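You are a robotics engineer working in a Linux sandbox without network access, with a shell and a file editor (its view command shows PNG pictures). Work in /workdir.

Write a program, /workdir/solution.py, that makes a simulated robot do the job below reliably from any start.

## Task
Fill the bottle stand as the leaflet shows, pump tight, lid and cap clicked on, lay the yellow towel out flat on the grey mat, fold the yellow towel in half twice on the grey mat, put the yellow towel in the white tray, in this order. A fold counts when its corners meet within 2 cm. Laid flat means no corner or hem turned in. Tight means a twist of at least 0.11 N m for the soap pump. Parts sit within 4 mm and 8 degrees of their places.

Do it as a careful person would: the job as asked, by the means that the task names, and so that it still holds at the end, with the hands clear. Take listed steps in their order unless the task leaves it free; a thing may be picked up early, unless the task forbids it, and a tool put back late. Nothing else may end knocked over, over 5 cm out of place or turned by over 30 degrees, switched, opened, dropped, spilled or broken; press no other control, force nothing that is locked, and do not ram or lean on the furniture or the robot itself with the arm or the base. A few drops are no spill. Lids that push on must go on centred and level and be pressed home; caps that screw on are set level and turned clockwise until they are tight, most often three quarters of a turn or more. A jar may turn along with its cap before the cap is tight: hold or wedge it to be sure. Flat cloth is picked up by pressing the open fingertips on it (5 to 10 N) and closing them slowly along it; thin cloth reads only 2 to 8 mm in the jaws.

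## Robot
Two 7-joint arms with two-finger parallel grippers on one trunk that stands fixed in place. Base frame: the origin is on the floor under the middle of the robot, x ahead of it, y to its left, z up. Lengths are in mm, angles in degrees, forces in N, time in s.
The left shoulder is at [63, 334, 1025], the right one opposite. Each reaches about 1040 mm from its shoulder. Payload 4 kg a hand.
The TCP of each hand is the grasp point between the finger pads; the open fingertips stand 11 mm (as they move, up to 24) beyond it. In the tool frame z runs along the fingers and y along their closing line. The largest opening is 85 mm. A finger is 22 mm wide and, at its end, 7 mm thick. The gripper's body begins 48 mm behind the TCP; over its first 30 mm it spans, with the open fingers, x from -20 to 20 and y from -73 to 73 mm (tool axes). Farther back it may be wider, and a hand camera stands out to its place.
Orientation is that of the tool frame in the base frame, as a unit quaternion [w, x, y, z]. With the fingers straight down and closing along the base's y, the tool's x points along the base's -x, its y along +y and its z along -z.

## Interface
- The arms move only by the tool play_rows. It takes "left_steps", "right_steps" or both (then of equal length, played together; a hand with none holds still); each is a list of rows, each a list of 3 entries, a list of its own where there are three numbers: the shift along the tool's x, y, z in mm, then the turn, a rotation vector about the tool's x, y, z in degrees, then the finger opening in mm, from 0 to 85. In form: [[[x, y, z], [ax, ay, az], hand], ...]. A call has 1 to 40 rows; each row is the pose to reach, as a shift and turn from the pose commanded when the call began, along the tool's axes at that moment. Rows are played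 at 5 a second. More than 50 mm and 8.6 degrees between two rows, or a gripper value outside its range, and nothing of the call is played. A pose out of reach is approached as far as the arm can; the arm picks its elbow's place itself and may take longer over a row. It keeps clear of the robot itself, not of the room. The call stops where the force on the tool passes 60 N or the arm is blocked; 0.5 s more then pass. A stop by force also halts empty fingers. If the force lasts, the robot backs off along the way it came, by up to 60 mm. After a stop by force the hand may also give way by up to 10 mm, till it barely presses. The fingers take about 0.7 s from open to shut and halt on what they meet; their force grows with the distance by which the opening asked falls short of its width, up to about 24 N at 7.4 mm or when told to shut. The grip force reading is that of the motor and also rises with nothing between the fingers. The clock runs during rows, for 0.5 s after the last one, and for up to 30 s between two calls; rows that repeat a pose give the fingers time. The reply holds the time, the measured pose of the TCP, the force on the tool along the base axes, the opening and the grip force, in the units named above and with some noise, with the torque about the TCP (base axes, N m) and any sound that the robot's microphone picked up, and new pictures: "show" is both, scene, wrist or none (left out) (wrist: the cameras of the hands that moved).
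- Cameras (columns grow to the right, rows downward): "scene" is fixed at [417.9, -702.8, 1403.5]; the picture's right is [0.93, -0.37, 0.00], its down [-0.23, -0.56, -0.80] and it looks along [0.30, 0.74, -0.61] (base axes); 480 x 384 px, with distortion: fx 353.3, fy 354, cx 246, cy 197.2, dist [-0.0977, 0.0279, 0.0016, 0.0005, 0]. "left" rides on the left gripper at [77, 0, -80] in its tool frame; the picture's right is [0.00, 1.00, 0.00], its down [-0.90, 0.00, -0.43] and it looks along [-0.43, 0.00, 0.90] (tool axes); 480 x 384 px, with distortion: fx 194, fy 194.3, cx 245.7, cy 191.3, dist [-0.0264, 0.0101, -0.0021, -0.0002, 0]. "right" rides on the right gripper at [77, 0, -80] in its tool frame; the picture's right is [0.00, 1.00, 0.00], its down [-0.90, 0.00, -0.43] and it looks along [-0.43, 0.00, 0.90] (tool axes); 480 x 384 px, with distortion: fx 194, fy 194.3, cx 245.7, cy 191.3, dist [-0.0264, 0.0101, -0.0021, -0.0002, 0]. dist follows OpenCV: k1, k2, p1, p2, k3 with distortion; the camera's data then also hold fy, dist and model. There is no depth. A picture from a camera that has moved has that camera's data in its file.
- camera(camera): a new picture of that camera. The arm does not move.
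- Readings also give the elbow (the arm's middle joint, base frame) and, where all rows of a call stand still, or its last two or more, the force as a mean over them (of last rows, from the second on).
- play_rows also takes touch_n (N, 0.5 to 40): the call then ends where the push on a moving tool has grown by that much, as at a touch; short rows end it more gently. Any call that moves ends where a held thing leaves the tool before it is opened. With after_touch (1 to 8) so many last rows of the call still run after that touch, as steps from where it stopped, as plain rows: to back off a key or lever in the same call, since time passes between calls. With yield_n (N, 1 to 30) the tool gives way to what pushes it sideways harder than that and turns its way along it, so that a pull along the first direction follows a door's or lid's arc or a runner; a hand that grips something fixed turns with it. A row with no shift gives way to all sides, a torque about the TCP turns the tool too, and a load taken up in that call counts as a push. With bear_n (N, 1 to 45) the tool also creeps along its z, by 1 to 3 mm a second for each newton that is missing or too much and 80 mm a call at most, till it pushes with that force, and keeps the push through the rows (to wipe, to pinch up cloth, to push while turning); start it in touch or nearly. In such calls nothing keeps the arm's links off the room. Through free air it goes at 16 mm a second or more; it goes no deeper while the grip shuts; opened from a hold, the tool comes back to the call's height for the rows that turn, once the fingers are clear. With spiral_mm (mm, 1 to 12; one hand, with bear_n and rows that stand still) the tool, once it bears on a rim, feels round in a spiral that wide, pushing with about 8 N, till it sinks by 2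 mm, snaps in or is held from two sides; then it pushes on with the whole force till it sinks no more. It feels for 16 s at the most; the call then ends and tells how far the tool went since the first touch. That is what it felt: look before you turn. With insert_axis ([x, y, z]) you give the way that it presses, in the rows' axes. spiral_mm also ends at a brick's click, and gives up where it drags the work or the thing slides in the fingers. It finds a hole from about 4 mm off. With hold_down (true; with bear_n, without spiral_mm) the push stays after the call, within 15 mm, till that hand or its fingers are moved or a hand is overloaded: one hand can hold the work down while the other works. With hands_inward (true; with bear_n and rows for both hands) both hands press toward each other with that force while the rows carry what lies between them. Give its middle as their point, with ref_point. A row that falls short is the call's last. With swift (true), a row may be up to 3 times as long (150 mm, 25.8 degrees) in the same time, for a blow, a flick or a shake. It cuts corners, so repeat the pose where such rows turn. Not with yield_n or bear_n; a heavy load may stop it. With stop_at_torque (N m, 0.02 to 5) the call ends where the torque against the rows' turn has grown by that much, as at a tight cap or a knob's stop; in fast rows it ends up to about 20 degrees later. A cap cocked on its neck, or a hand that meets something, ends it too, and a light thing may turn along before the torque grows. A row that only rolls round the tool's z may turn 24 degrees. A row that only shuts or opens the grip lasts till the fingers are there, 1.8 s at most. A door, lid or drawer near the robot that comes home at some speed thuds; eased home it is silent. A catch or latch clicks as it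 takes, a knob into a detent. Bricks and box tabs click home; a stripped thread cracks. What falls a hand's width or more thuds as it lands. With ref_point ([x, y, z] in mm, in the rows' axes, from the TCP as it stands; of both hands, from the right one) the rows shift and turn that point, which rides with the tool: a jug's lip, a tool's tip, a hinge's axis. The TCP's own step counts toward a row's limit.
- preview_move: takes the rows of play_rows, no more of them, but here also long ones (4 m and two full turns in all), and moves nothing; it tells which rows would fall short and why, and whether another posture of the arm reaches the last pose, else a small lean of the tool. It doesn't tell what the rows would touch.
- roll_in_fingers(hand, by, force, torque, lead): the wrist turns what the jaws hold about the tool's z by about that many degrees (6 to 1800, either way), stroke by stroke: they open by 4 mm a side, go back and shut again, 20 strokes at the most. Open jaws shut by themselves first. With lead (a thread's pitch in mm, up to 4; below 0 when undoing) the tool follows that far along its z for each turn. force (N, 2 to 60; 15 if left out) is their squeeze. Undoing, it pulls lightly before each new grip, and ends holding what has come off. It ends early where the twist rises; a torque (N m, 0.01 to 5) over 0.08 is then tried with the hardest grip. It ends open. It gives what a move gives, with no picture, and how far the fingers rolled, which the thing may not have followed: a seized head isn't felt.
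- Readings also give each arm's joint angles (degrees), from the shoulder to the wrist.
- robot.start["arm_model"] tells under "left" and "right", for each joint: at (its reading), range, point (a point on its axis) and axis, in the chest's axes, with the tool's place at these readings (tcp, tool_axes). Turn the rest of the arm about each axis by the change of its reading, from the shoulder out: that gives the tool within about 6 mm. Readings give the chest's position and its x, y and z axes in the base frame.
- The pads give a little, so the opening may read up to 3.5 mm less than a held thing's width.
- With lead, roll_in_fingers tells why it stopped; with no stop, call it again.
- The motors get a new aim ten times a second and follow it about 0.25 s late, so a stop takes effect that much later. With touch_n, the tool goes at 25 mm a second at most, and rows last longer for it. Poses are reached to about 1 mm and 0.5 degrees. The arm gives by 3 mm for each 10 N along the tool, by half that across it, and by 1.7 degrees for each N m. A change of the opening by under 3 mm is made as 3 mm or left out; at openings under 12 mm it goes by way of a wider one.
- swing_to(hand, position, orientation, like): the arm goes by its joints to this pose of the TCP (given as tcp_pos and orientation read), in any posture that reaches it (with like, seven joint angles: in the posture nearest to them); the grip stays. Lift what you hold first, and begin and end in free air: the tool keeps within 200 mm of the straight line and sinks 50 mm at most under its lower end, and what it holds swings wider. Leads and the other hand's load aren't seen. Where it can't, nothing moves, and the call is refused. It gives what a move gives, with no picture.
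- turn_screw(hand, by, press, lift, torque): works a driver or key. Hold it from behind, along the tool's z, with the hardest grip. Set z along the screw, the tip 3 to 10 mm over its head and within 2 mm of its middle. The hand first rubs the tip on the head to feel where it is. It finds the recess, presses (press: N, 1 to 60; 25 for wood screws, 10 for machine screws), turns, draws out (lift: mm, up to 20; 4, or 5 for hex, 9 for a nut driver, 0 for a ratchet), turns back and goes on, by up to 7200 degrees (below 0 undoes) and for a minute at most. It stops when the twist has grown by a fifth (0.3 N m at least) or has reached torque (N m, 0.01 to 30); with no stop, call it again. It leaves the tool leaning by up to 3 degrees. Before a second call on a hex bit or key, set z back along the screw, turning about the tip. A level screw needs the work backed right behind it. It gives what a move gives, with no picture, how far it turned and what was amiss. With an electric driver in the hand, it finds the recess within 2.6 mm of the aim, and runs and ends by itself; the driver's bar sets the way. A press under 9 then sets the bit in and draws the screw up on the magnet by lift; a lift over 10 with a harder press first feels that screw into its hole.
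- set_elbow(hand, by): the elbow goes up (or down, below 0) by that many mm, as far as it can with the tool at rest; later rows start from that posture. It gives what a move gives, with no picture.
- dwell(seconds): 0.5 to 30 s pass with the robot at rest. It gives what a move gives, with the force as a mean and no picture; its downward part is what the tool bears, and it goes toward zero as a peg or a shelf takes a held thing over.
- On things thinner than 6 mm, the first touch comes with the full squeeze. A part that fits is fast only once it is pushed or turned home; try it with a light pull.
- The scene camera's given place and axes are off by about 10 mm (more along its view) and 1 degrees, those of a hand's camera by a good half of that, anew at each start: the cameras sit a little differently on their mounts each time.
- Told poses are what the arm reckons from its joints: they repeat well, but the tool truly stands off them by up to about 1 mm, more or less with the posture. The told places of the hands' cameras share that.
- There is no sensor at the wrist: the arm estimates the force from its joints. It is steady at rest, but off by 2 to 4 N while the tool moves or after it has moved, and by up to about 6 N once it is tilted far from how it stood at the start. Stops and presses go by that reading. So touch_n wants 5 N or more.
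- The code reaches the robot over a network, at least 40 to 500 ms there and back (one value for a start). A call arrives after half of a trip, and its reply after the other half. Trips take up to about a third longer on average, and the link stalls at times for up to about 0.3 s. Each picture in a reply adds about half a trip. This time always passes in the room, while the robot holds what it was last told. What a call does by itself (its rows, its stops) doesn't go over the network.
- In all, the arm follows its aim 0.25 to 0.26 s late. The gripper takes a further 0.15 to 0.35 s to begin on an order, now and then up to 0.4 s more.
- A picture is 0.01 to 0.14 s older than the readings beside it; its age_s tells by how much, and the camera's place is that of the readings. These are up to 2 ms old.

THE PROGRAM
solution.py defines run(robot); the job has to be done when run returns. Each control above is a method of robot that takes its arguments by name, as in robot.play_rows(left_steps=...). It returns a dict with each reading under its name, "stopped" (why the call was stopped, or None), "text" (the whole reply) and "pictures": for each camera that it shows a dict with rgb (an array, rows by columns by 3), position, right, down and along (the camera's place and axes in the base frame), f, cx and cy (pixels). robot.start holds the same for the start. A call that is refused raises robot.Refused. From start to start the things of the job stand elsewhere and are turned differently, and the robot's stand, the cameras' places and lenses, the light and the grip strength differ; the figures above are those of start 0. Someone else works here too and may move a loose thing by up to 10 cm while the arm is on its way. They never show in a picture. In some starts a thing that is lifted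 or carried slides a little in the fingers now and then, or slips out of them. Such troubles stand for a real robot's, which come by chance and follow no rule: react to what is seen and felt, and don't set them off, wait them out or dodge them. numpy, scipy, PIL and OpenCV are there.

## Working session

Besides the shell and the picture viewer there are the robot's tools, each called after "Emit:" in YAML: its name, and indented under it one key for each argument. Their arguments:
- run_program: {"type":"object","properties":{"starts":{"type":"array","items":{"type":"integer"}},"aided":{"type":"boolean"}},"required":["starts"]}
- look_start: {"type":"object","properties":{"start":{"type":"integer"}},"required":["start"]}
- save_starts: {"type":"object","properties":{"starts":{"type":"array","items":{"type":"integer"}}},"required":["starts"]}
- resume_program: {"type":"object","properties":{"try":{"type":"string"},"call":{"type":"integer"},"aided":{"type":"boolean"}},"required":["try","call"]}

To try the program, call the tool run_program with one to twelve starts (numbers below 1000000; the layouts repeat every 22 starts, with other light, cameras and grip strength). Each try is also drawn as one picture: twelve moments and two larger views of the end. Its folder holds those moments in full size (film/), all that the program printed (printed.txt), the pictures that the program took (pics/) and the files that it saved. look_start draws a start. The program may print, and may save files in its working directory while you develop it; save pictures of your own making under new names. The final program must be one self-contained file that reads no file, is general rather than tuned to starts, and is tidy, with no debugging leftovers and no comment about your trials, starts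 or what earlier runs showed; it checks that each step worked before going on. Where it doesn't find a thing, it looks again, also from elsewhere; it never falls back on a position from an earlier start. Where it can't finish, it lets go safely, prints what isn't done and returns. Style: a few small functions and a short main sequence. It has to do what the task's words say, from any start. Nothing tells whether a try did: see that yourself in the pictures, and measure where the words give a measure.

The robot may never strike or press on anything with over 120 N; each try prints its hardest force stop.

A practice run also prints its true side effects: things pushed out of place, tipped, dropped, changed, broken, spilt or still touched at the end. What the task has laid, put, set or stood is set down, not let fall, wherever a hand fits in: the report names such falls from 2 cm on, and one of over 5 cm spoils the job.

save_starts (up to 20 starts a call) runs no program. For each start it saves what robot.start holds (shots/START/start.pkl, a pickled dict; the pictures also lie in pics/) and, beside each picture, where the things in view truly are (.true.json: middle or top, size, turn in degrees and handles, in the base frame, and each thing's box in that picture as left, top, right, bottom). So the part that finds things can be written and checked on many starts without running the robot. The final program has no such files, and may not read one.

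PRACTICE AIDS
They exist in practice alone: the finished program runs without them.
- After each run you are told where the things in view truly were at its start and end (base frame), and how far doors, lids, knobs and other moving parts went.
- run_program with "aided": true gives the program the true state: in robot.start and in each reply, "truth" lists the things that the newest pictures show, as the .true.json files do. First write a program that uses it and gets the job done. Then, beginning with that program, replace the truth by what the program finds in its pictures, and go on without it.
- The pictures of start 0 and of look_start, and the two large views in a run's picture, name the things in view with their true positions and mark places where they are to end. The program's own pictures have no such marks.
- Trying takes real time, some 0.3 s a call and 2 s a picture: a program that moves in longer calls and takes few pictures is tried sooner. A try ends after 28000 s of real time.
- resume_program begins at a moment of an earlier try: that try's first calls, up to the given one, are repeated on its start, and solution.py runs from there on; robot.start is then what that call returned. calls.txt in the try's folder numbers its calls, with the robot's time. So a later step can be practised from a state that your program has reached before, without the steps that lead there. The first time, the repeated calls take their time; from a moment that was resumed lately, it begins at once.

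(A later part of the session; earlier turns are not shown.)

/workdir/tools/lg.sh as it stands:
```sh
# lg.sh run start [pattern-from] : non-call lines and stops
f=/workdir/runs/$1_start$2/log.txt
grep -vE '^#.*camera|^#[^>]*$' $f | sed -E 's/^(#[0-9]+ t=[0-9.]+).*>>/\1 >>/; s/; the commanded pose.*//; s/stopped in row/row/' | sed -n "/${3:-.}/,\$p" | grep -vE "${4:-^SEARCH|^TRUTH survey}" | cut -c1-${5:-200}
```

Emit:
run_program:
  starts: [13,18,4]
  aided: true

```text
start 13: the program ran to its end; ended at 740 s after 312 calls; force stops 0; side effects: none; picture: runs/019_start13/film.png
truly, at the start (base frame, mm): soap bottle middle [733.0, 566.0, 791.0], turned 163.0 degrees; freshener jar middle [637.0, 527.0, 767.0], turned -73.0 degrees; gargle bottle middle [529.0, 321.0, 784.0], turned -83.0 degrees; soap pump middle [633.0, 380.0, 752.0], turned 160.0 degrees; vented lid middle [535.0, 403.0, 749.0], turned -63.0 degrees; dosing cap middle [544.0, 491.0, 752.0], turned -68.0 degrees; yellow towel middle [917.0, -174.0, 758.0], its own corners [[895.0, -190.0, 743.0], [928.0, -275.0, 745.0], [980.0, -52.0, 745.0], [783.0, -84.0, 747.0]], 37% lying open; grey mat top [715.0, 90.0, 744.0], turned -90.0 degrees; white tray top [634.0, -249.0, 744.0], turned -87.0 degrees; white tray middle [634.0, -249.0, 752.0], turned -87.0 degrees; pump holder middle [672.0, 355.0, 791.0], turned -96.0 degrees
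truly, at the end (base frame, mm): soap bottle middle [733.0, 566.0, 791.0], turned 163.0 degrees; freshener jar middle [637.0, 527.0, 767.0], turned -73.0 degrees; gargle bottle middle [529.0, 321.0, 784.0], turned -83.0 degrees; soap pump middle [633.0, 380.0, 752.0], turned 160.0 degrees; vented lid middle [535.0, 403.0, 749.0], turned -63.0 degrees; dosing cap middle [544.0, 491.0, 752.0], turned -68.0 degrees; yellow towel middle [754.0, 86.0, 751.0], its own corners [[818.0, 250.0, 758.0], [820.0, 239.0, 747.0], [812.0, -77.0, 747.0], [841.0, -63.0, 756.0]], 52% lying open; grey mat top [715.0, 90.0, 744.0], turned -90.0 degrees; white tray top [634.0, -249.0, 744.0], turned -87.0 degrees; pump holder middle [672.0, 355.0, 791.0], turned -96.0 degrees; white tray middle [634.0, -249.0, 752.0], turned -87.0 degrees; bottle stand middle [760.0, 413.0, 753.0], turned -90.0 degrees

start 18: the program ran to its end; ended at 1114 s after 372 calls; force stops 0; side effects: none; picture: runs/019_start18/film.png
truly, at the start (base frame, mm): soap bottle middle [870.0, -208.0, 791.0], turned 21.0 degrees; freshener jar middle [721.0, -88.0, 767.0], turned 125.0 degrees; gargle bottle middle [628.0, -300.0, 784.0], turned -141.0 degrees; soap pump middle [662.0, -124.0, 752.0], turned -132.0 degrees; vented lid middle [548.0, -178.0, 749.0], turned -21.0 degrees; dosing cap middle [583.0, -250.0, 752.0], turned -177.0 degrees; yellow towel middle [468.0, -842.0, 758.0], its own corners [[424.0, -835.0, 743.0], [402.0, -918.0, 743.0], [593.0, -803.0, 743.0], [414.0, -684.0, 749.0]], 41% lying open; grey mat top [499.0, -513.0, 744.0], turned -135.0 degrees; white tray top [182.0, -719.0, 744.0], turned -138.0 degrees; pump holder middle [679.0, -192.0, 791.0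], turned -140.0 degrees; white tray middle [182.0, -719.0, 752.0], turned -138.0 degrees
truly, at the end (base frame, mm): soap bottle middle [870.0, -208.0, 791.0], turned 21.0 degrees; freshener jar middle [721.0, -88.0, 767.0], turned 125.0 degrees; gargle bottle middle [628.0, -300.0, 784.0], turned -141.0 degrees; soap pump middle [662.0, -124.0, 752.0], turned -132.0 degrees; vented lid middle [548.0, -178.0, 749.0], turned -21.0 degrees; dosing cap middle [583.0, -250.0, 752.0], turned -177.0 degrees; yellow towel middle [466.0, -530.0, 749.0], its own corners [[648.0, -558.0, 747.0], [449.0, -365.0, 747.0], [254.0, -527.0, 752.0], [457.0, -734.0, 748.0]], 93% lying open; grey mat top [499.0, -513.0, 744.0], turned -135.0 degrees; white tray middle [182.0, -719.0, 752.0], turned -138.0 degrees

start 4: the program ran to its end; ended at 947 s after 346 calls; force stops 0; side effects: none; picture: runs/019_start4/film.png
truly, at the start (base frame, mm): soap bottle middle [671.0, 495.0, 791.0], turned -91.0 degrees; freshener jar middle [604.0, 317.0, 767.0], turned -155.0 degrees; gargle bottle middle [563.0, 510.0, 784.0], turned -87.0 degrees; soap pump middle [624.0, 412.0, 811.0], turned -113.0 degrees; vented lid middle [624.0, 610.0, 749.0], turned 159.0 degrees; dosing cap middle [547.0, 620.0, 752.0], turned -35.0 degrees; yellow towel middle [877.0, -195.0, 760.0], its own corners [[849.0, -217.0, 743.0], [896.0, -289.0, 743.0], [902.0, -82.0, 748.0], [736.0, -127.0, 771.0]], 35% lying open; grey mat top [715.0, 90.0, 744.0], turned -90.0 degrees; white tray top [641.0, -256.0, 744.0], turned -90.0 degrees; pump holder middle [632.0, 409.0, 791.0], turned -113.0 degrees; white tray middle [641.0, -256.0, 752.0], turned -90.0 degrees; bottle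 stand middle [760.0, 413.0, 753.0], turned -90.0 degrees
truly, at the end (base frame, mm): soap bottle middle [671.0, 495.0, 791.0], turned -91.0 degrees; freshener jar middle [604.0, 317.0, 767.0], turned -155.0 degrees; gargle bottle middle [563.0, 510.0, 784.0], turned -87.0 degrees; soap pump middle [624.0, 412.0, 811.0], turned -113.0 degrees; vented lid middle [624.0, 610.0, 749.0], turned 159.0 degrees; dosing cap middle [547.0, 620.0, 752.0], turned -35.0 degrees; yellow towel middle [763.0, 67.0, 767.0], its own corners [[809.0, 67.0, 747.0], [711.0, 108.0, 748.0], [720.0, 133.0, 747.0], [736.0, 144.0, 747.0]], 23% lying open; grey mat top [715.0, 90.0, 744.0], turned -90.0 degrees; white tray top [641.0, -256.0, 744.0], turned -90.0 degrees; white tray middle [641.0, -256.0, 752.0], turned -90.0 degrees
```

```bash
cd /workdir; for s in 13 18 4; do echo == $s; sh tools/lg.sh 019 $s TRIAL '^xx' 330; done
```

```text
== 13
TRIAL 1 76.2 {'twist': 0, 'd1': 30, 'slow': 0, 'retreat': 0, 'open1': 24, 'end1': 8, 'd2': 34, 'lean2': 14, 's3': 22, 'tray': 0}
SEEN 38 0.37 0.37 [[895, -190], [928, -275], [980, -52], [783, -84]] [(0.97, 0), (0.88, 1), (0.33, 45), (-0.67, 94), (-1.38, 53)]
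PLAN lay 1.34 0.46 [('left', [783.0, -84.0]), ('right', [972.0, -288.0])] [[580.0, 207.0, 775.0], [581.0, -57.0, 775.0]]
PINCH {'left': 3.2, 'right': 5.7}
HELD {'left': 0.0, 'right': 5.9}
SEEN 54 0.49 0.49 [[812, 64], [574, -101], [775, 56], [590, 227]] [(0.86, 2), (0.3, 1), (-0.44, 34), (-0.77, 13)]
PLAN lay 1.09 0.5 [('left', [814.0, 65.0]), ('right', [573.0, -101.0])] [[837.0, 204.0, 776.0], [829.0, -40.0, 775.0]]
PINCH {'left': 5.9, 'right': 7.6}
SEEN 69 0.53 0.53 [[815, 67], [614, -132], [777, 56], [602, 236]] [(0.67, 5), (0.54, 2), (-0.24, 51), (-0.95, 10)]
PLAN drag 0.11 0.56 [('left', [817.0, 72.0])] [[577.0, 205.0, 777.0]]
PINCH {'left': 6.8}
SEEN 79 0.52 0.52 [[822, 80], [637, -131], [787, 70], [605, 238]] [(0.57, 4), (0.02, 9), (-0.22, 43), (-1.09, 11)]
PLAN drag 0.04 0.04 [('left', [641.0, -130.0])] [[577.0, 205.0, 777.0]]
PINCH {'left': 6.5}
SEEN 89 0.54 0.55 [[826, 63], [644, -130], [787, 49], [605, 237]] [(0.7, 3), (0.03, 61), (-1.01, 12), (-3.13, 20)]
PLAN drag -0.43 0.54 [('left', [829.0, 64.0])] [[577.0, 205.0, 777.0]]
PINCH {'left': 5.9}
HELD {'left': 4.3}
SEEN 101 0.55 0.56 [[545, 220], [689, 38], [788, -132], [645, 101]] [(0.7, 1), (-0.05, 124), (-0.37, 65), (-0.38, 99), (-0.61, 14)]
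PLAN drag 0.52 0.6 [('left', [544.0, 221.0])] [[577.0, 205.0, 777.0]]
PINCH {'left': 5.7}
HELD {'left': 5.1}
SEEN 113 0.51 0.51 [[554, 243], [704, 124], [805, -99], [722, 129]] [(0.77, 1), (-0.64, 19), (-0.76, 95)]
PLAN drag 0.6 0.6 [('left', [554.0, 244.0])] [[577.0, 205.0, 777.0]]
PINCH {'left': 5.7}
HELD {'left': 5.7}
SEEN 125 0.52 0.53 [[547, 231], [722, 132], [795, -86], [740, 117]] [(0.59, 2), (0.22, 81), (-0.13, 85), (-0.38, 13)]
PLAN drag 0.44 0.6 [('left', [545.0, 233.0])] [[577.0, 205.0, 777.0]]
PINCH {'left': 8.9}
SEEN 135 0.53 0.54 [[548, 244], [722, 134], [789, -88], [740, 118]] [(0.23, 7), (0.22, 82), (-0.36, 13)]
PLAN drag -0.17 0.6 [('left', [754.0, 210.0])] [[577.0, 205.0, 777.0]]
PINCH {'left': 5.7}
HELD {'left': 4.9}
SEEN 147 0.53 0.55 [[605, 107], [579, 251], [789, 100], [746, -12]] [(0.8, 30), (0.61, 2), (0.26, 73), (0.14, 27)]
PLAN drag 0.58 0.6 [('left', [574.0, 282.0])] [[577.0, 205.0, 777.0]]
PINCH {'left': 6.8}
SEEN 157 0.54 0.57 [[602, 112], [582, 261], [791, 97], [746, -12]] [(0.74, 1), (0.3, 22), (0.08, 27)]
PLAN drag 0.17 0.58 [('left', [746.0, -11.0])] [[577.0, 205.0, 777.0]]
PINCH {'left': 6.8}
SEEN 167 0.57 0.59 [[602, 112], [609, 298], [819, 70], [740, -28]] [(0.92, 4), (0.75, 2), (0.67, 3)]
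PLAN lay 1.49 0.5 [('left', [609.0, 301.0]), ('right', [822.0, 72.0])] [[827.0, 202.0, 776.0], [828.0, -61.0, 776.0]]
PINCH {'left': 5.9, 'right': 5.9}
HELD {'left': 4.9, 'right': 4.3}
SEEN 183 0.99 1.02 [[571, 232], [863, 236], [876, -69], [581, -82]] [(0.9, 3), (0.7, 8), (0.7, 1), (0.64, 2)]
FLAT [-5.2 -9.5  3.2 -0.2] -9.74 1.02
PLAN lay 1.79 0.53 [('left', [571.0, 233.0]), ('right', [584.0, -84.0])] [[580.0, 207.0, 775.0], [581.0, -57.0, 775.0]]
PINCH {'left': 4.3, 'right': 4.1}
HELD {'left': 4.3, 'right': 4.1}
SEEN 199 0.87 0.90 [[547, 232], [777, 224], [781, -92], [533, -74]] [(0.88, 1), (0.82, 34), (0.77, 2), (0.69, 22)]
FLAT [  6.4  23.4 -19.3  29.1] -1.89 0.9
PLAN lay 1.87 0.54 [('left', [548.0, 230.0]), ('right', [535.0, -75.0])] [[580.0, 207.0, 775.0], [581.0, -57.0, 775.0]]
PINCH {'left': 5.1, 'right': 4.1}
HELD {'left': 5.1, 'right': 0.0}
SEEN 215 0.88 0.93 [[541, 234], [830, 235], [773, -73], [532, -67]] [(0.85, 3), (0.73, 30), (0.46, 2), (0.24, 6)]
FLAT [  8.4  26.3 -15.9  -2.9] 12.71 0.93
PLAN lay 1.66 0.36 [('left', [535.0, -67.0]), ('right', [800.0, -87.0])] [[570.0, 197.0, 775.0], [571.0, -47.0, 775.0]]
PINCH {'left': 4.3, 'right': 7.6}
SEEN 230 0.95 0.98 [[533, 227], [830, 219], [772, -83], [530, -80]] [(0.94, 3), (0.83, 3), (0.7, 3), (0.66, 34)]
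FLAT [ 8.9 20.9 -4.4 -8.1] 5.49 0.98
PLAN lay 1.8 0.46 [('left', [533.0, 224.0]), ('right', [534.0, -79.0])] [[580.0, 207.0, 775.0], [581.0, -57.0, 775.0]]
PINCH {'left': 4.9, 'right': 4.9}
HELD {'left': 5.1, 'right': 5.7}
SEEN 248 0.91 0.93 [[541, 227], [784, 221], [816, -94], [531, -76]] [(0.84, 3), (0.78, 2), (0.75, 29), (0.71, 3)]
FLAT [  4.9   5.1 -13.9  24.7] -5.3 0.93
PLAN lay 1.81 0.54 [('left', [543.0, 228.0]), ('right', [533.0, -79.0])] [[580.0, 207.0, 775.0], [581.0, -57.0, 775.0]]
PINCH {'left': 5.9, 'right': 4.1}
HELD {'left': 5.9, 'right': 4.1}
SEEN 264 0.96 0.99 [[538, 228], [830, 234], [817, -85], [533, -74]] [(0.92, 2), (0.92, 3), (0.76, 2), (0.74, 3)]
FLAT [ 8.7  7.9 -9.2  1.3] 10.67 0.99
PLAN fold1 0.64 -0.03 [92, 88]
PINCH {'left': 2.7, 'right': 4.3}
HELD {'left': 2.7, 'right': 4.3}
SEEN 280 0.52 0.52 [[820, 243], [819, 233], [811, -80], [840, -67]] [(0.83, 4), (0.8, 4), (0.75, 139), (0.7, 124)]
F1 {"n": 280, "K": {"twist": 0, "d1": 30, "slow": 0, "retreat": 0, "open1": 24, "end1": 8, "d2": 34, "lean2": 14, "s3": 22, "tray": 0}, "err": [[1.0, -10.0], [29.0, -13.0]], "moved": [[-11.0, 1.0], [-6.0, -5.0]], "seen": [[-6.0, -172.0], [14.0, 145.0], [-140.0, 155.0], [-148.0, -166.0]], "want": [[6.0, -160.0], [-6.0, 160.0], [-
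PLAN fold2 0.53 -86.49 [('left', 4)]
PINCH {'left': 2.7}
TROUBLE the fingers missed a layer of the towel
SEEN 290 0.52 0.52 [[820, 246], [820, 235], [811, -79], [840, -66]] [(0.89, 5), (0.75, 4), (0.68, 128), (0.67, 141)]
PLAN fold2 0.46 93.49 [('right', 1)]
PINCH {'right': 3.2}
TROUBLE the fingers missed a layer of the towel
SEEN 302 0.52 0.52 [[819, 246], [820, 235], [812, -80], [841, -67]] [(0.95, 4), (0.72, 141), (0.71, 4), (0.5, 126)]
PLAN fold2 0.53 -85.95 [('left', 4)]
PINCH {'left': 2.7}
TROUBLE the fingers missed a layer of the towel
SEEN 312 0.52 0.53 [[818, 250], [820, 239], [812, -77], [841, -63]] [(0.74, 7), (0.72, 3), (0.63, 142), (0.61, 126)]
== 18
TRIAL 1 49.8 {'twist': 0, 'd1': 38, 'slow': 1, 'retreat': 1, 'open1': 24, 'end1': 16, 'd2': 34, 'lean2': 6, 's3': 38, 'tray': 0}
SEEN 24 0.41 0.43 [[424, -835], [402, -918], [593, -803], [414, -684]] [(0.92, 2), (0.64, 33), (-0.13, 53), (-0.55, 97)]
PLAN drag 0.74 0.6 [('right', [413.0, -687.0])] [[481.0, -333.0, 777.0]]
PINCH {'right': 3.6}
HELD {'right': 3.6}
SEEN 35 0.95 0.98 [[281, -506], [482, -717], [689, -481], [481, -282]] [(0.95, 2), (0.84, 3), (0.84, 2), (0.42, 4)]
FLAT [ 8.   0.4 -4.8 -1. ] -33.15 0.98
PLAN lay 1.84 0.42 [('left', [282.0, -508.0]), ('right', [482.0, -720.0])] [[297.0, -517.0, 776.0], [471.0, -695.0, 775.0]]
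PINCH {'left': 3.1, 'right': 5.2}
HELD {'left': 3.1, 'right': 5.5}
SEEN 51 0.95 0.98 [[253, -520], [458, -730], [662, -498], [431, -312]] [(0.91, 6), (0.89, 0), (0.88, 2), (0.76, 3)]
FLAT [-4.2  7.9 -5.8 37.6] 13.14 0.98
PLAN lay 1.76 0.41 [('left', [255.0, -523.0]), ('right', [465.0, -732.0])] [[297.0, -517.0, 776.0], [471.0, -695.0, 775.0]]
PINCH {'left': 3.1, 'right': 5.5}
HELD {'left': 3.1, 'right': 5.5}
SEEN 67 0.99 1.01 [[245, -525], [444, -731], [663, -519], [452, -308]] [(0.92, 2), (0.85, 2), (0.83, 8), (0.6, 2)]
FLAT [-1.6  5.9 -6.8 13.2] 9.54 1.01
PLAN lay 1.6 0.41 [('left', [247.0, -524.0]), ('right', [450.0, -737.0])] [[297.0, -517.0, 776.0], [471.0, -695.0, 775.0]]
PINCH {'left': 3.6, 'right': 5.5}
HELD {'left': 3.6, 'right': 5.5}
SEEN 83 0.95 0.99 [[248, -532], [459, -731], [662, -529], [454, -316]] [(0.95, 1), (0.91, 2), (0.79, 4), (0.58, 2)]
FLAT [16.7 -1.4 24.5 -6.6] -2.89 0.99
PLAN lay 1.57 0.41 [('left', [250.0, -531.0]), ('right', [462.0, -734.0])] [[297.0, -517.0, 776.0], [471.0, -695.0, 775.0]]
PINCH {'left': 3.6, 'right': 4.0}
HELD {'left': 3.6, 'right': 4.0}
SEEN 99 0.99 1.01 [[250, -526], [445, -739], [668, -540], [468, -319]] [(0.91, 3), (0.72, 2), (0.6, 1), (0.5, 2)]
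FLAT [ 5.  10.6 -9.  11.7] 3.81 1.01
PLAN lay 1.49 0.42 [('left', [253.0, -526.0]), ('right', [444.0, -740.0])] [[297.0, -517.0, 776.0], [471.0, -695.0, 775.0]]
PINCH {'left': 4.0, 'right': 4.0}
HELD {'left': 4.0, 'right': 4.0}
SEEN 115 0.99 1.00 [[236, -541], [442, -748], [650, -534], [445, -317]] [(0.96, 2), (0.87, 5), (0.84, 1), (0.63, 4)]
FLAT [ 8.5 -3.5 18.5 -8.8] -16.81 1.0
PLAN lay 1.63 0.38 [('left', [239.0, -538.0]), ('right', [448.0, -747.0])] [[297.0, -517.0, 776.0], [471.0, -695.0, 775.0]]
PINCH {'left': 5.5, 'right': 3.6}
HELD {'left': 3.6, 'right': 3.6}
SEEN 131 0.99 1.01 [[249, -535], [459, -735], [669, -521], [458, -311]] [(0.95, 2), (0.91, 3), (0.85, 3), (0.73, 1)]
FLAT [ 5.8 -0.2 15.6 -6.7] -3.7 1.01
PLAN lay 1.73 0.41 [('left', [250.0, -536.0]), ('right', [463.0, -736.0])] [[296.0, -517.0, 776.0], [471.0, -695.0, 775.0]]
PINCH {'left': 5.5, 'right': 4.0}
HELD {'left': 3.6, 'right': 3.6}
SEEN 147 0.98 1.00 [[236, -540], [445, -733], [661, -519], [441, -317]] [(0.9, 3), (0.85, 0), (0.57, 6), (0.47, 11)]
FLAT [ 15.6  -1.1  16.9 -10.6] 10.14 1.0
PLAN lay 1.47 0.39 [('left', [239.0, -534.0]), ('right', [457.0, -731.0])] [[296.0, -517.0, 776.0], [471.0, -695.0, 775.0]]
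PINCH {'left': 4.0, 'right': 3.6}
HELD {'left': 4.0, 'right': 3.6}
SEEN 163 0.98 1.01 [[234, -537], [439, -745], [655, -534], [449, -319]] [(0.91, 3), (0.86, 1), (0.63, 0), (0.55, 6)]
FLAT [ 2.5  9.7 -8.9 10.5] 7.52 1.01
PLAN lay 1.54 0.41 [('left', [239.0, -534.0]), ('right', [439.0, -744.0])] [[297.0, -517.0, 776.0], [471.0, -695.0, 775.0]]
PINCH {'left': 5.5, 'right': 4.0}
HELD {'left': 5.2, 'right': 4.0}
SEEN 179 0.94 0.97 [[253, -534], [458, -738], [661, -548], [467, -324]] [(0.96, 2), (0.88, 3), (0.87, 4), (0.69, 1), (-1.36, 110)]
FLAT [10.8  0.2 31.6 -6. ] -9.09 0.97
PLAN lay 1.68 0.41 [('left', [254.0, -535.0]), ('right', [459.0, -743.0])] [[297.0, -517.0, 776.0], [471.0, -695.0, 775.0]]
PINCH {'left': 5.2, 'right': 5.2}
HELD {'left': 4.8, 'right': 5.2}
SEEN 195 0.96 0.99 [[246, -526], [426, -728], [664, -542], [464, -323]] [(0.84, 4), (0.77, 1), (0.38, 4), (0.07, 2)]
PLAN lay 1.19 0.29 [('left', [465.0, -323.0]), ('right', [249.0, -524.0])] [[287.0, -501.0, 773.0], [486.0, -695.0, 775.0]]
PINCH {'left': 4.0, 'right': 4.3}
HELD {'left': 3.6, 'right': 4.3}
SEEN 211 0.97 1.00 [[490, -735], [684, -520], [438, -320], [258, -552]] [(0.89, 2), (0.83, 2), (0.78, 5), (0.64, 4)]
FLAT [-6.5 14.5  0.3 -8.1] 14.89 1.0
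PLAN lay 1.63 0.32 [('left', [256.0, -555.0]), ('right', [491.0, -737.0])] [[296.0, -505.0, 776.0], [486.0, -695.0, 775.0]]
PINCH {'left': 4.3, 'right': 6.0}
HELD {'left': 4.0, 'right': 6.0}
SEEN 227 0.99 1.02 [[462, -740], [661, -532], [441, -312], [242, -528]] [(0.97, 1), (0.85, 3), (0.84, 2), (0.82, 5)]
FLAT [-3.2  5.3  5.1 -3.3] -7.01 1.02
PLAN lay 1.84 0.35 [('left', [242.0, -530.0]), ('right', [464.0, -742.0])] [[297.0, -504.0, 777.0], [486.0, -695.0, 775.0]]
PINCH {'left': 6.0, 'right': 5.2}
HELD {'left': 6.0, 'right': 5.2}
SEEN 243 0.97 1.00 [[476, -720], [662, -528], [441, -306], [246, -520]] [(0.89, 1), (0.78, 4), (0.69, 1), (0.2, 9)]
FLAT [ 0.   1.8 33.1 -6. ] 3.39 1.0
PLAN lay 1.52 0.33 [('left', [441.0, -305.0]), ('right', [246.0, -522.0])] [[288.0, -513.0, 772.0], [471.0, -695.0, 775.0]]
PINCH {'left': 3.6, 'right': 6.5}
SEEN 258 0.99 1.02 [[457, -738], [661, -520], [439, -302], [236, -514]] [(0.93, 0), (0.91, 5), (0.79, 4), (0.69, 2)]
FLAT [-7.2 -6.3 -4.8 -2. ] 12.44 1.02
PLAN lay 1.33 0.31 [('left', [237.0, -514.0]), ('right', [462.0, -740.0])] [[297.0, -504.0, 777.0], [486.0, -695.0, 775.0]]
PINCH {'left': 4.3, 'right': 3.6}
HELD {'left': 4.3, 'right': 3.6}
SEEN 274 0.99 1.02 [[463, -728], [662, -523], [438, -299], [244, -515]] [(0.83, 2), (0.81, 3), (0.63, 3), (0.6, 8)]
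FLAT [-1.4  3.2 10.5 -7. ] -12.07 1.02
PLAN lay 1.6 0.34 [('left', [246.0, -518.0]), ('right', [471.0, -729.0])] [[297.0, -504.0, 777.0], [486.0, -695.0, 775.0]]
PINCH {'left': 6.5, 'right': 5.5}
SEEN 289 0.97 1.02 [[449, -740], [650, -537], [426, -313], [229, -525]] [(0.8, 2), (0.76, 4), (0.61, 0), (0.58, 9)]
FLAT [-4.   8.1 -9.9  0.3] 10.35 1.02
PLAN drag 0.68 0.6 [('right', [428.0, -311.0])] [[481.0, -333.0, 777.0]]
PINCH {'right': 4.3}
HELD {'right': 4.3}
SEEN 301 0.56 0.57 [[491, -663], [502, -511], [484, -289], [456, -480]] [(0.79, 1), (0.5, 64), (0.29, 39), (0.26, 3), (0.16, 98)]
FLAT [-57.5 250.6 230.8 -31.3] -274.47 0.57
PLAN drag 0.66 0.6 [('right', [485.0, -289.0])] [[481.0, -333.0, 777.0]]
PINCH {'right': 3.6}
HELD {'right': 3.6}
SEEN 313 0.5 0.51 [[473, -619], [536, -490], [475, -289], [414, -553]] [(0.7, 1), (0.04, 73), (-0.01, 72), (-0.05, 48), (-0.36, 24)]
PLAN drag 0.57 0.6 [('right', [476.0, -290.0])] [[481.0, -333.0, 777.0]]
PINCH {'right': 3.6}
HELD {'right': 3.6}
SEEN 325 0.51 0.52 [[489, -644], [538, -497], [476, -293], [432, -552]] [(0.56, 3), (0.51, 43), (0.04, 78), (-0.76, 46), (-0.94, 25)]
PLAN drag 0.41 0.6 [('right', [478.0, -296.0])] [[481.0, -333.0, 777.0]]
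PINCH {'right': 4.3}
HELD {'right': 4.3}
SEEN 337 0.54 0.54 [[487, -631], [539, -490], [482, -281], [432, -523]] [(0.69, 39), (0.67, 2), (-0.08, 81), (-1.44, 2)]
PLAN drag 0.54 0.6 [('right', [484.0, -282.0])] [[481.0, -333.0, 777.0]]
PINCH {'right': 4.3}
HELD {'right': 4.3}
SEEN 349 0.53 0.54 [[452, -647], [514, -495], [485, -283], [419, -517]] [(0.74, 1), (-0.11, 86), (-0.89, 22)]
PLAN drag 0.61 0.6 [('right', [485.0, -282.0])] [[481.0, -333.0, 777.0]]
PINCH {'right': 4.3}
HELD {'right': 4.3}
SEEN 361 0.53 0.54 [[441, -657], [521, -498], [483, -282], [363, -541]] [(0.73, 2), (0.56, 3), (0.15, 69), (-0.84, 17)]
PLAN lay 1.42 0.46 [('left', [486.0, -281.0]), ('right', [365.0, -538.0])] [[296.0, -509.0, 771.0], [471.0, -695.0, 775.0]]
PINCH {'left': 4.0, 'right': 4.3}
HELD {'left': 4.0, 'right': 4.8}
TROUBLE the towel does not lie flat
== 4
TRIAL 1 94.7 {'twist': 0, 'd1': 30, 'slow': 1, 'retreat': 1, 'open1': 24, 'end1': 16, 'd2': 34, 'lean2': 6, 's3': 30, 'tray': 0}
SEEN 43 0.35 0.37 [[849, -217], [896, -289], [902, -82], [736, -127]] [(0.6, 28), (0.44, 60), (0.0, 104), (-0.12, 12), (-0.2, 57)]
PLAN drag 0.34 0.47 [('right', [928.0, -70.0])] [[581.0, 205.0, 777.0]]
PINCH {'right': 6.9}
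SEEN 53 0.36 0.38 [[849, -217], [896, -289], [911, -75], [735, -127]] [(0.34, 69), (0.33, 32), (0.15, 57), (-0.06, 4), (-0.1, 100)]
PLAN drag 0.1 0.52 [('right', [841.0, -73.0])] [[581.0, 205.0, 777.0]]
PINCH {'right': 6.0}
HELD {'right': 6.0}
SEEN 65 0.66 0.68 [[686, -70], [822, 14], [680, 162], [588, 149]] [(0.82, 1), (0.6, 3), (0.4, 92), (0.17, 93), (-0.15, 83)]
PLAN drag 0.3 0.58 [('right', [686.0, -71.0])] [[576.0, 208.0, 777.0]]
PINCH {'right': 6.0}
HELD {'right': 4.8}
SEEN 79 0.4 0.40 [[579, 229], [672, 90], [787, -29], [737, 205]] [(0.82, 2), (0.5, 72), (0.4, 2), (0.2, 81), (-0.1, 28)]
PLAN drag 0.39 0.6 [('left', [739.0, 205.0])] [[576.0, 203.0, 777.0]]
PINCH {'left': 6.9}
SEEN 89 0.41 0.41 [[577, 231], [670, 96], [782, -27], [736, 220]] [(0.62, 4), (0.44, 72), (0.42, 1), (0.19, 79), (-0.11, 29)]
PLAN drag -0.12 0.53 [('left', [838.0, 20.0])] [[576.0, 203.0, 777.0]]
PINCH {'left': 8.1}
HELD {'left': 7.1}
SEEN 101 0.36 0.36 [[745, -75], [700, 129], [583, 191], [709, 46]] [(0.77, 41), (0.48, 8), (0.45, 38), (0.18, 56), (-1.14, 57)]
PLAN drag 0.61 0.6 [('left', [552.0, 218.0])] [[576.0, 203.0, 777.0]]
PINCH {'left': 9.2}
SEEN 111 0.37 0.38 [[730, -88], [702, 132], [587, 210], [704, 49]] [(0.47, 45), (0.31, 60), (0.0, 10), (-0.45, 23)]
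PLAN drag -0.2 0.56 [('left', [757.0, 79.0])] [[576.0, 203.0, 777.0]]
PINCH {'left': 6.0}
HELD {'left': 5.5}
SEEN 123 0.28 0.29 [[597, 163], [600, 171], [659, 17], [730, 100]] [(0.78, 3), (0.5, 69), (0.37, 78), (-0.13, 92), (-0.25, 25)]
PLAN lay 1.46 0.51 [('left', [565.0, 242.0]), ('right', [590.0, 14.0])] [[569.0, 195.0, 775.0], [568.0, -49.0, 775.0]]
PINCH {'left': 4.4, 'right': 8.5}
SEEN 138 0.31 0.31 [[603, 170], [606, 183], [641, 9], [738, 104]] [(0.75, 71), (0.69, 5), (0.35, 53), (0.21, 97), (-0.35, 66)]
FLAT [ 67.1 118.2 185.7 149.8] -12.28 0.31
PLAN drag 0.57 0.6 [('left', [566.0, 242.0])] [[576.0, 203.0, 777.0]]
PINCH {'left': 7.1}
SEEN 148 0.34 0.35 [[619, 188], [622, 203], [641, 9], [740, 115]] [(0.86, 4), (0.81, 79), (0.27, 92), (0.06, 63), (-0.01, 85)]
PLAN drag 0.31 0.6 [('left', [742.0, 111.0])] [[576.0, 203.0, 777.0]]
PINCH {'left': 3.9}
HELD {'left': 3.7}
SEEN 160 0.47 0.49 [[745, 83], [741, -88], [716, 132], [547, 221]] [(0.78, 6), (0.52, 77), (-1.66, 6)]
PLAN drag 0.25 0.41 [('right', [743.0, -94.0])] [[577.0, 208.0, 777.0]]
PINCH {'right': 6.0}
HELD {'right': 4.8}
SEEN 174 0.51 0.51 [[712, 185], [539, 239], [615, 49], [851, 29]] [(0.82, 8), (0.58, 4), (0.42, 17), (0.39, 88)]
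FLAT [-68.8  92.3 163.8 205.6] 133.55 0.51
PLAN lay 1.2 0.5 [('left', [626.0, 254.0]), ('right', [858.0, 24.0])] [[825.0, 198.0, 775.0], [825.0, -65.0, 776.0]]
PINCH {'left': 6.4, 'right': 3.2}
SEEN 189 0.52 0.53 [[714, 191], [541, 248], [614, 50], [859, 18]] [(0.81, 5), (0.57, 23), (0.48, 3), (-0.06, 89)]
PLAN drag 0.31 0.6 [('left', [541.0, 252.0])] [[576.0, 203.0, 777.0]]
PINCH {'left': 3.9}
HELD {'left': 3.9}
SEEN 201 0.51 0.51 [[777, 107], [540, 218], [714, 68], [830, -64]] [(0.9, 3), (0.54, 3), (-0.22, 2)]
PLAN drag 0.37 0.6 [('left', [538.0, 215.0])] [[576.0, 203.0, 777.0]]
PINCH {'left': 6.0}
HELD {'left': 6.0}
SEEN 213 0.52 0.53 [[784, 94], [547, 233], [710, 66], [828, -70]] [(0.92, 3), (0.64, 3), (-0.03, 14)]
PLAN drag 0.49 0.6 [('left', [545.0, 231.0])] [[576.0, 203.0, 777.0]]
PINCH {'left': 4.8}
HELD {'left': 4.4}
SEEN 225 0.52 0.53 [[677, 141], [563, 242], [713, 78], [860, -30]] [(0.92, 3), (0.05, 101), (-0.57, 2), (-0.75, 52)]
PLAN drag 0.17 0.45 [('right', [863.0, -32.0])] [[577.0, 200.0, 777.0]]
PINCH {'right': 4.4}
HELD {'right': 3.7}
SEEN 239 0.4 0.41 [[765, 18], [712, -26], [769, 22], [574, 232]] [(0.57, 108), (0.23, 68), (-0.05, 53), (-1.52, 0)]
PLAN drag 0.11 0.57 [('left', [805.0, 124.0])] [[576.0, 203.0, 777.0]]
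PINCH {'left': 4.8}
HELD {'left': 4.4}
SEEN 251 0.48 0.49 [[651, 234], [623, 91], [771, -8], [759, -23]] [(0.82, 135), (0.67, 102), (0.58, 29), (0.51, 2), (-0.48, 110)]
FLAT [ -0.9 128.9  15.1 190.5] -27.94 0.49
PLAN lay 1.74 0.52 [('left', [550.0, 216.0]), ('right', [638.0, -84.0])] [[579.0, 205.0, 775.0], [578.0, -59.0, 775.0]]
PINCH {'left': 6.0, 'right': 10.3}
SEEN 266 0.49 0.50 [[642, 240], [627, 86], [774, -15], [753, -35]] [(0.59, 2), (0.42, 96), (0.39, 132), (0.39, 31)]
FLAT [-15.7 119.7  -5.  197.8] -16.28 0.5
PLAN lay 1.22 0.5 [('left', [640.0, 239.0]), ('right', [797.0, -36.0])] [[827.0, 199.0, 776.0], [826.0, -63.0, 776.0]]
PINCH {'left': 5.3, 'right': 4.8}
HELD {'left': 4.8, 'right': 4.4}
SEEN 282 0.51 0.53 [[861, 207], [717, 149], [828, -73], [660, -15]] [(0.87, 49), (0.7, 98), (0.43, 30), (-0.05, 4)]
PLAN lay 1.74 0.46 [('left', [776.0, 257.0]), ('right', [622.0, 16.0])] [[579.0, 205.0, 775.0], [578.0, -59.0, 775.0]]
PINCH {'left': 6.9, 'right': 4.8}
SEEN 297 0.53 0.53 [[863, 214], [716, 161], [820, -96], [654, 1]] [(0.83, 4), (0.68, 102), (0.45, 2), (0.23, 37)]
FLAT [  5.6  60.3  -0.9 190.3] -52.52 0.53
PLAN lay 1.34 0.4 [('left', [861.0, 212.0]), ('right', [823.0, -99.0])] [[829.0, 205.0, 776.0], [825.0, -58.0, 776.0]]
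PINCH {'left': 6.4, 'right': 2.1}
SEEN 312 0.51 0.51 [[863, 218], [722, 161], [842, -90], [671, -3]] [(0.77, 3), (0.66, 6), (0.63, 32), (0.56, 95)]
FLAT [  5.1  64.8   7.2 192.5] -67.29 0.51
PLAN lay 1.6 0.25 [('left', [640.0, 5.0]), ('right', [845.0, -92.0])] [[569.0, 195.0, 775.0], [568.0, -49.0, 775.0]]
PINCH {'left': 7.6, 'right': 3.9}
SEEN 327 0.52 0.53 [[868, 204], [723, 152], [835, -99], [669, -31]] [(0.73, 52), (0.71, 1), (0.61, 100), (0.5, 2)]
FLAT [  1.7  60.    8.  190.8] -50.08 0.53
PLAN drag 0.1 0.49 [('left', [835.0, -101.0])] [[576.0, 203.0, 777.0]]
PINCH {'left': 5.3}
HELD {'left': 4.4}
SEEN 339 0.44 0.46 [[807, 65], [692, 72], [573, 206], [683, 188]] [(0.7, 64), (0.36, 28), (0.08, 58), (-0.12, 62), (-0.48, 82)]
PLAN drag 0.37 0.6 [('left', [678.0, 253.0])] [[576.0, 203.0, 777.0]]
PINCH {'left': 2.1}
#344 t=942.4 >> row 14 (left hand): the held thing left the tool
TROUBLE a move stopped: row 14 (left hand): the held thing left the tool
TROUBLE the towel does not lie flat
```

```bash
cd /workdir; wc -l dev/*.py; cat tools/build.sh
```

```text
    31 dev/base0.py
    47 dev/devlog.py
    30 dev/lib.py
   162 dev/m_geometry.py
   221 dev/m_motion.py
   470 dev/m_stand.py
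   115 dev/m_things.py
   363 dev/m_towel.py
   188 dev/m_view.py
   273 dev/old2_motion.py
   190 dev/old2_view.py
   177 dev/old_motion.py
    23 dev/x1.py
     9 dev/x10.py
    34 dev/x2.py
    62 dev/x3.py
    63 dev/x4.py
    78 dev/x5.py
    80 dev/x6.py
    34 dev/x7.py
    30 dev/x8.py
    40 dev/x9.py
    77 dev/xc.py
    63 dev/xt.py
  2860 total
cd /workdir; x=$1; cat dev/m_geometry.py dev/m_motion.py dev/m_view.py dev/m_things.py dev/m_stand.py $(ls dev/m_towel.py dev/m_main.py 2>/dev/null) dev/devlog.py dev/xt.py dev/$x.py > solution.py; python3 -m py_compile solution.py && wc -l solution.py
```

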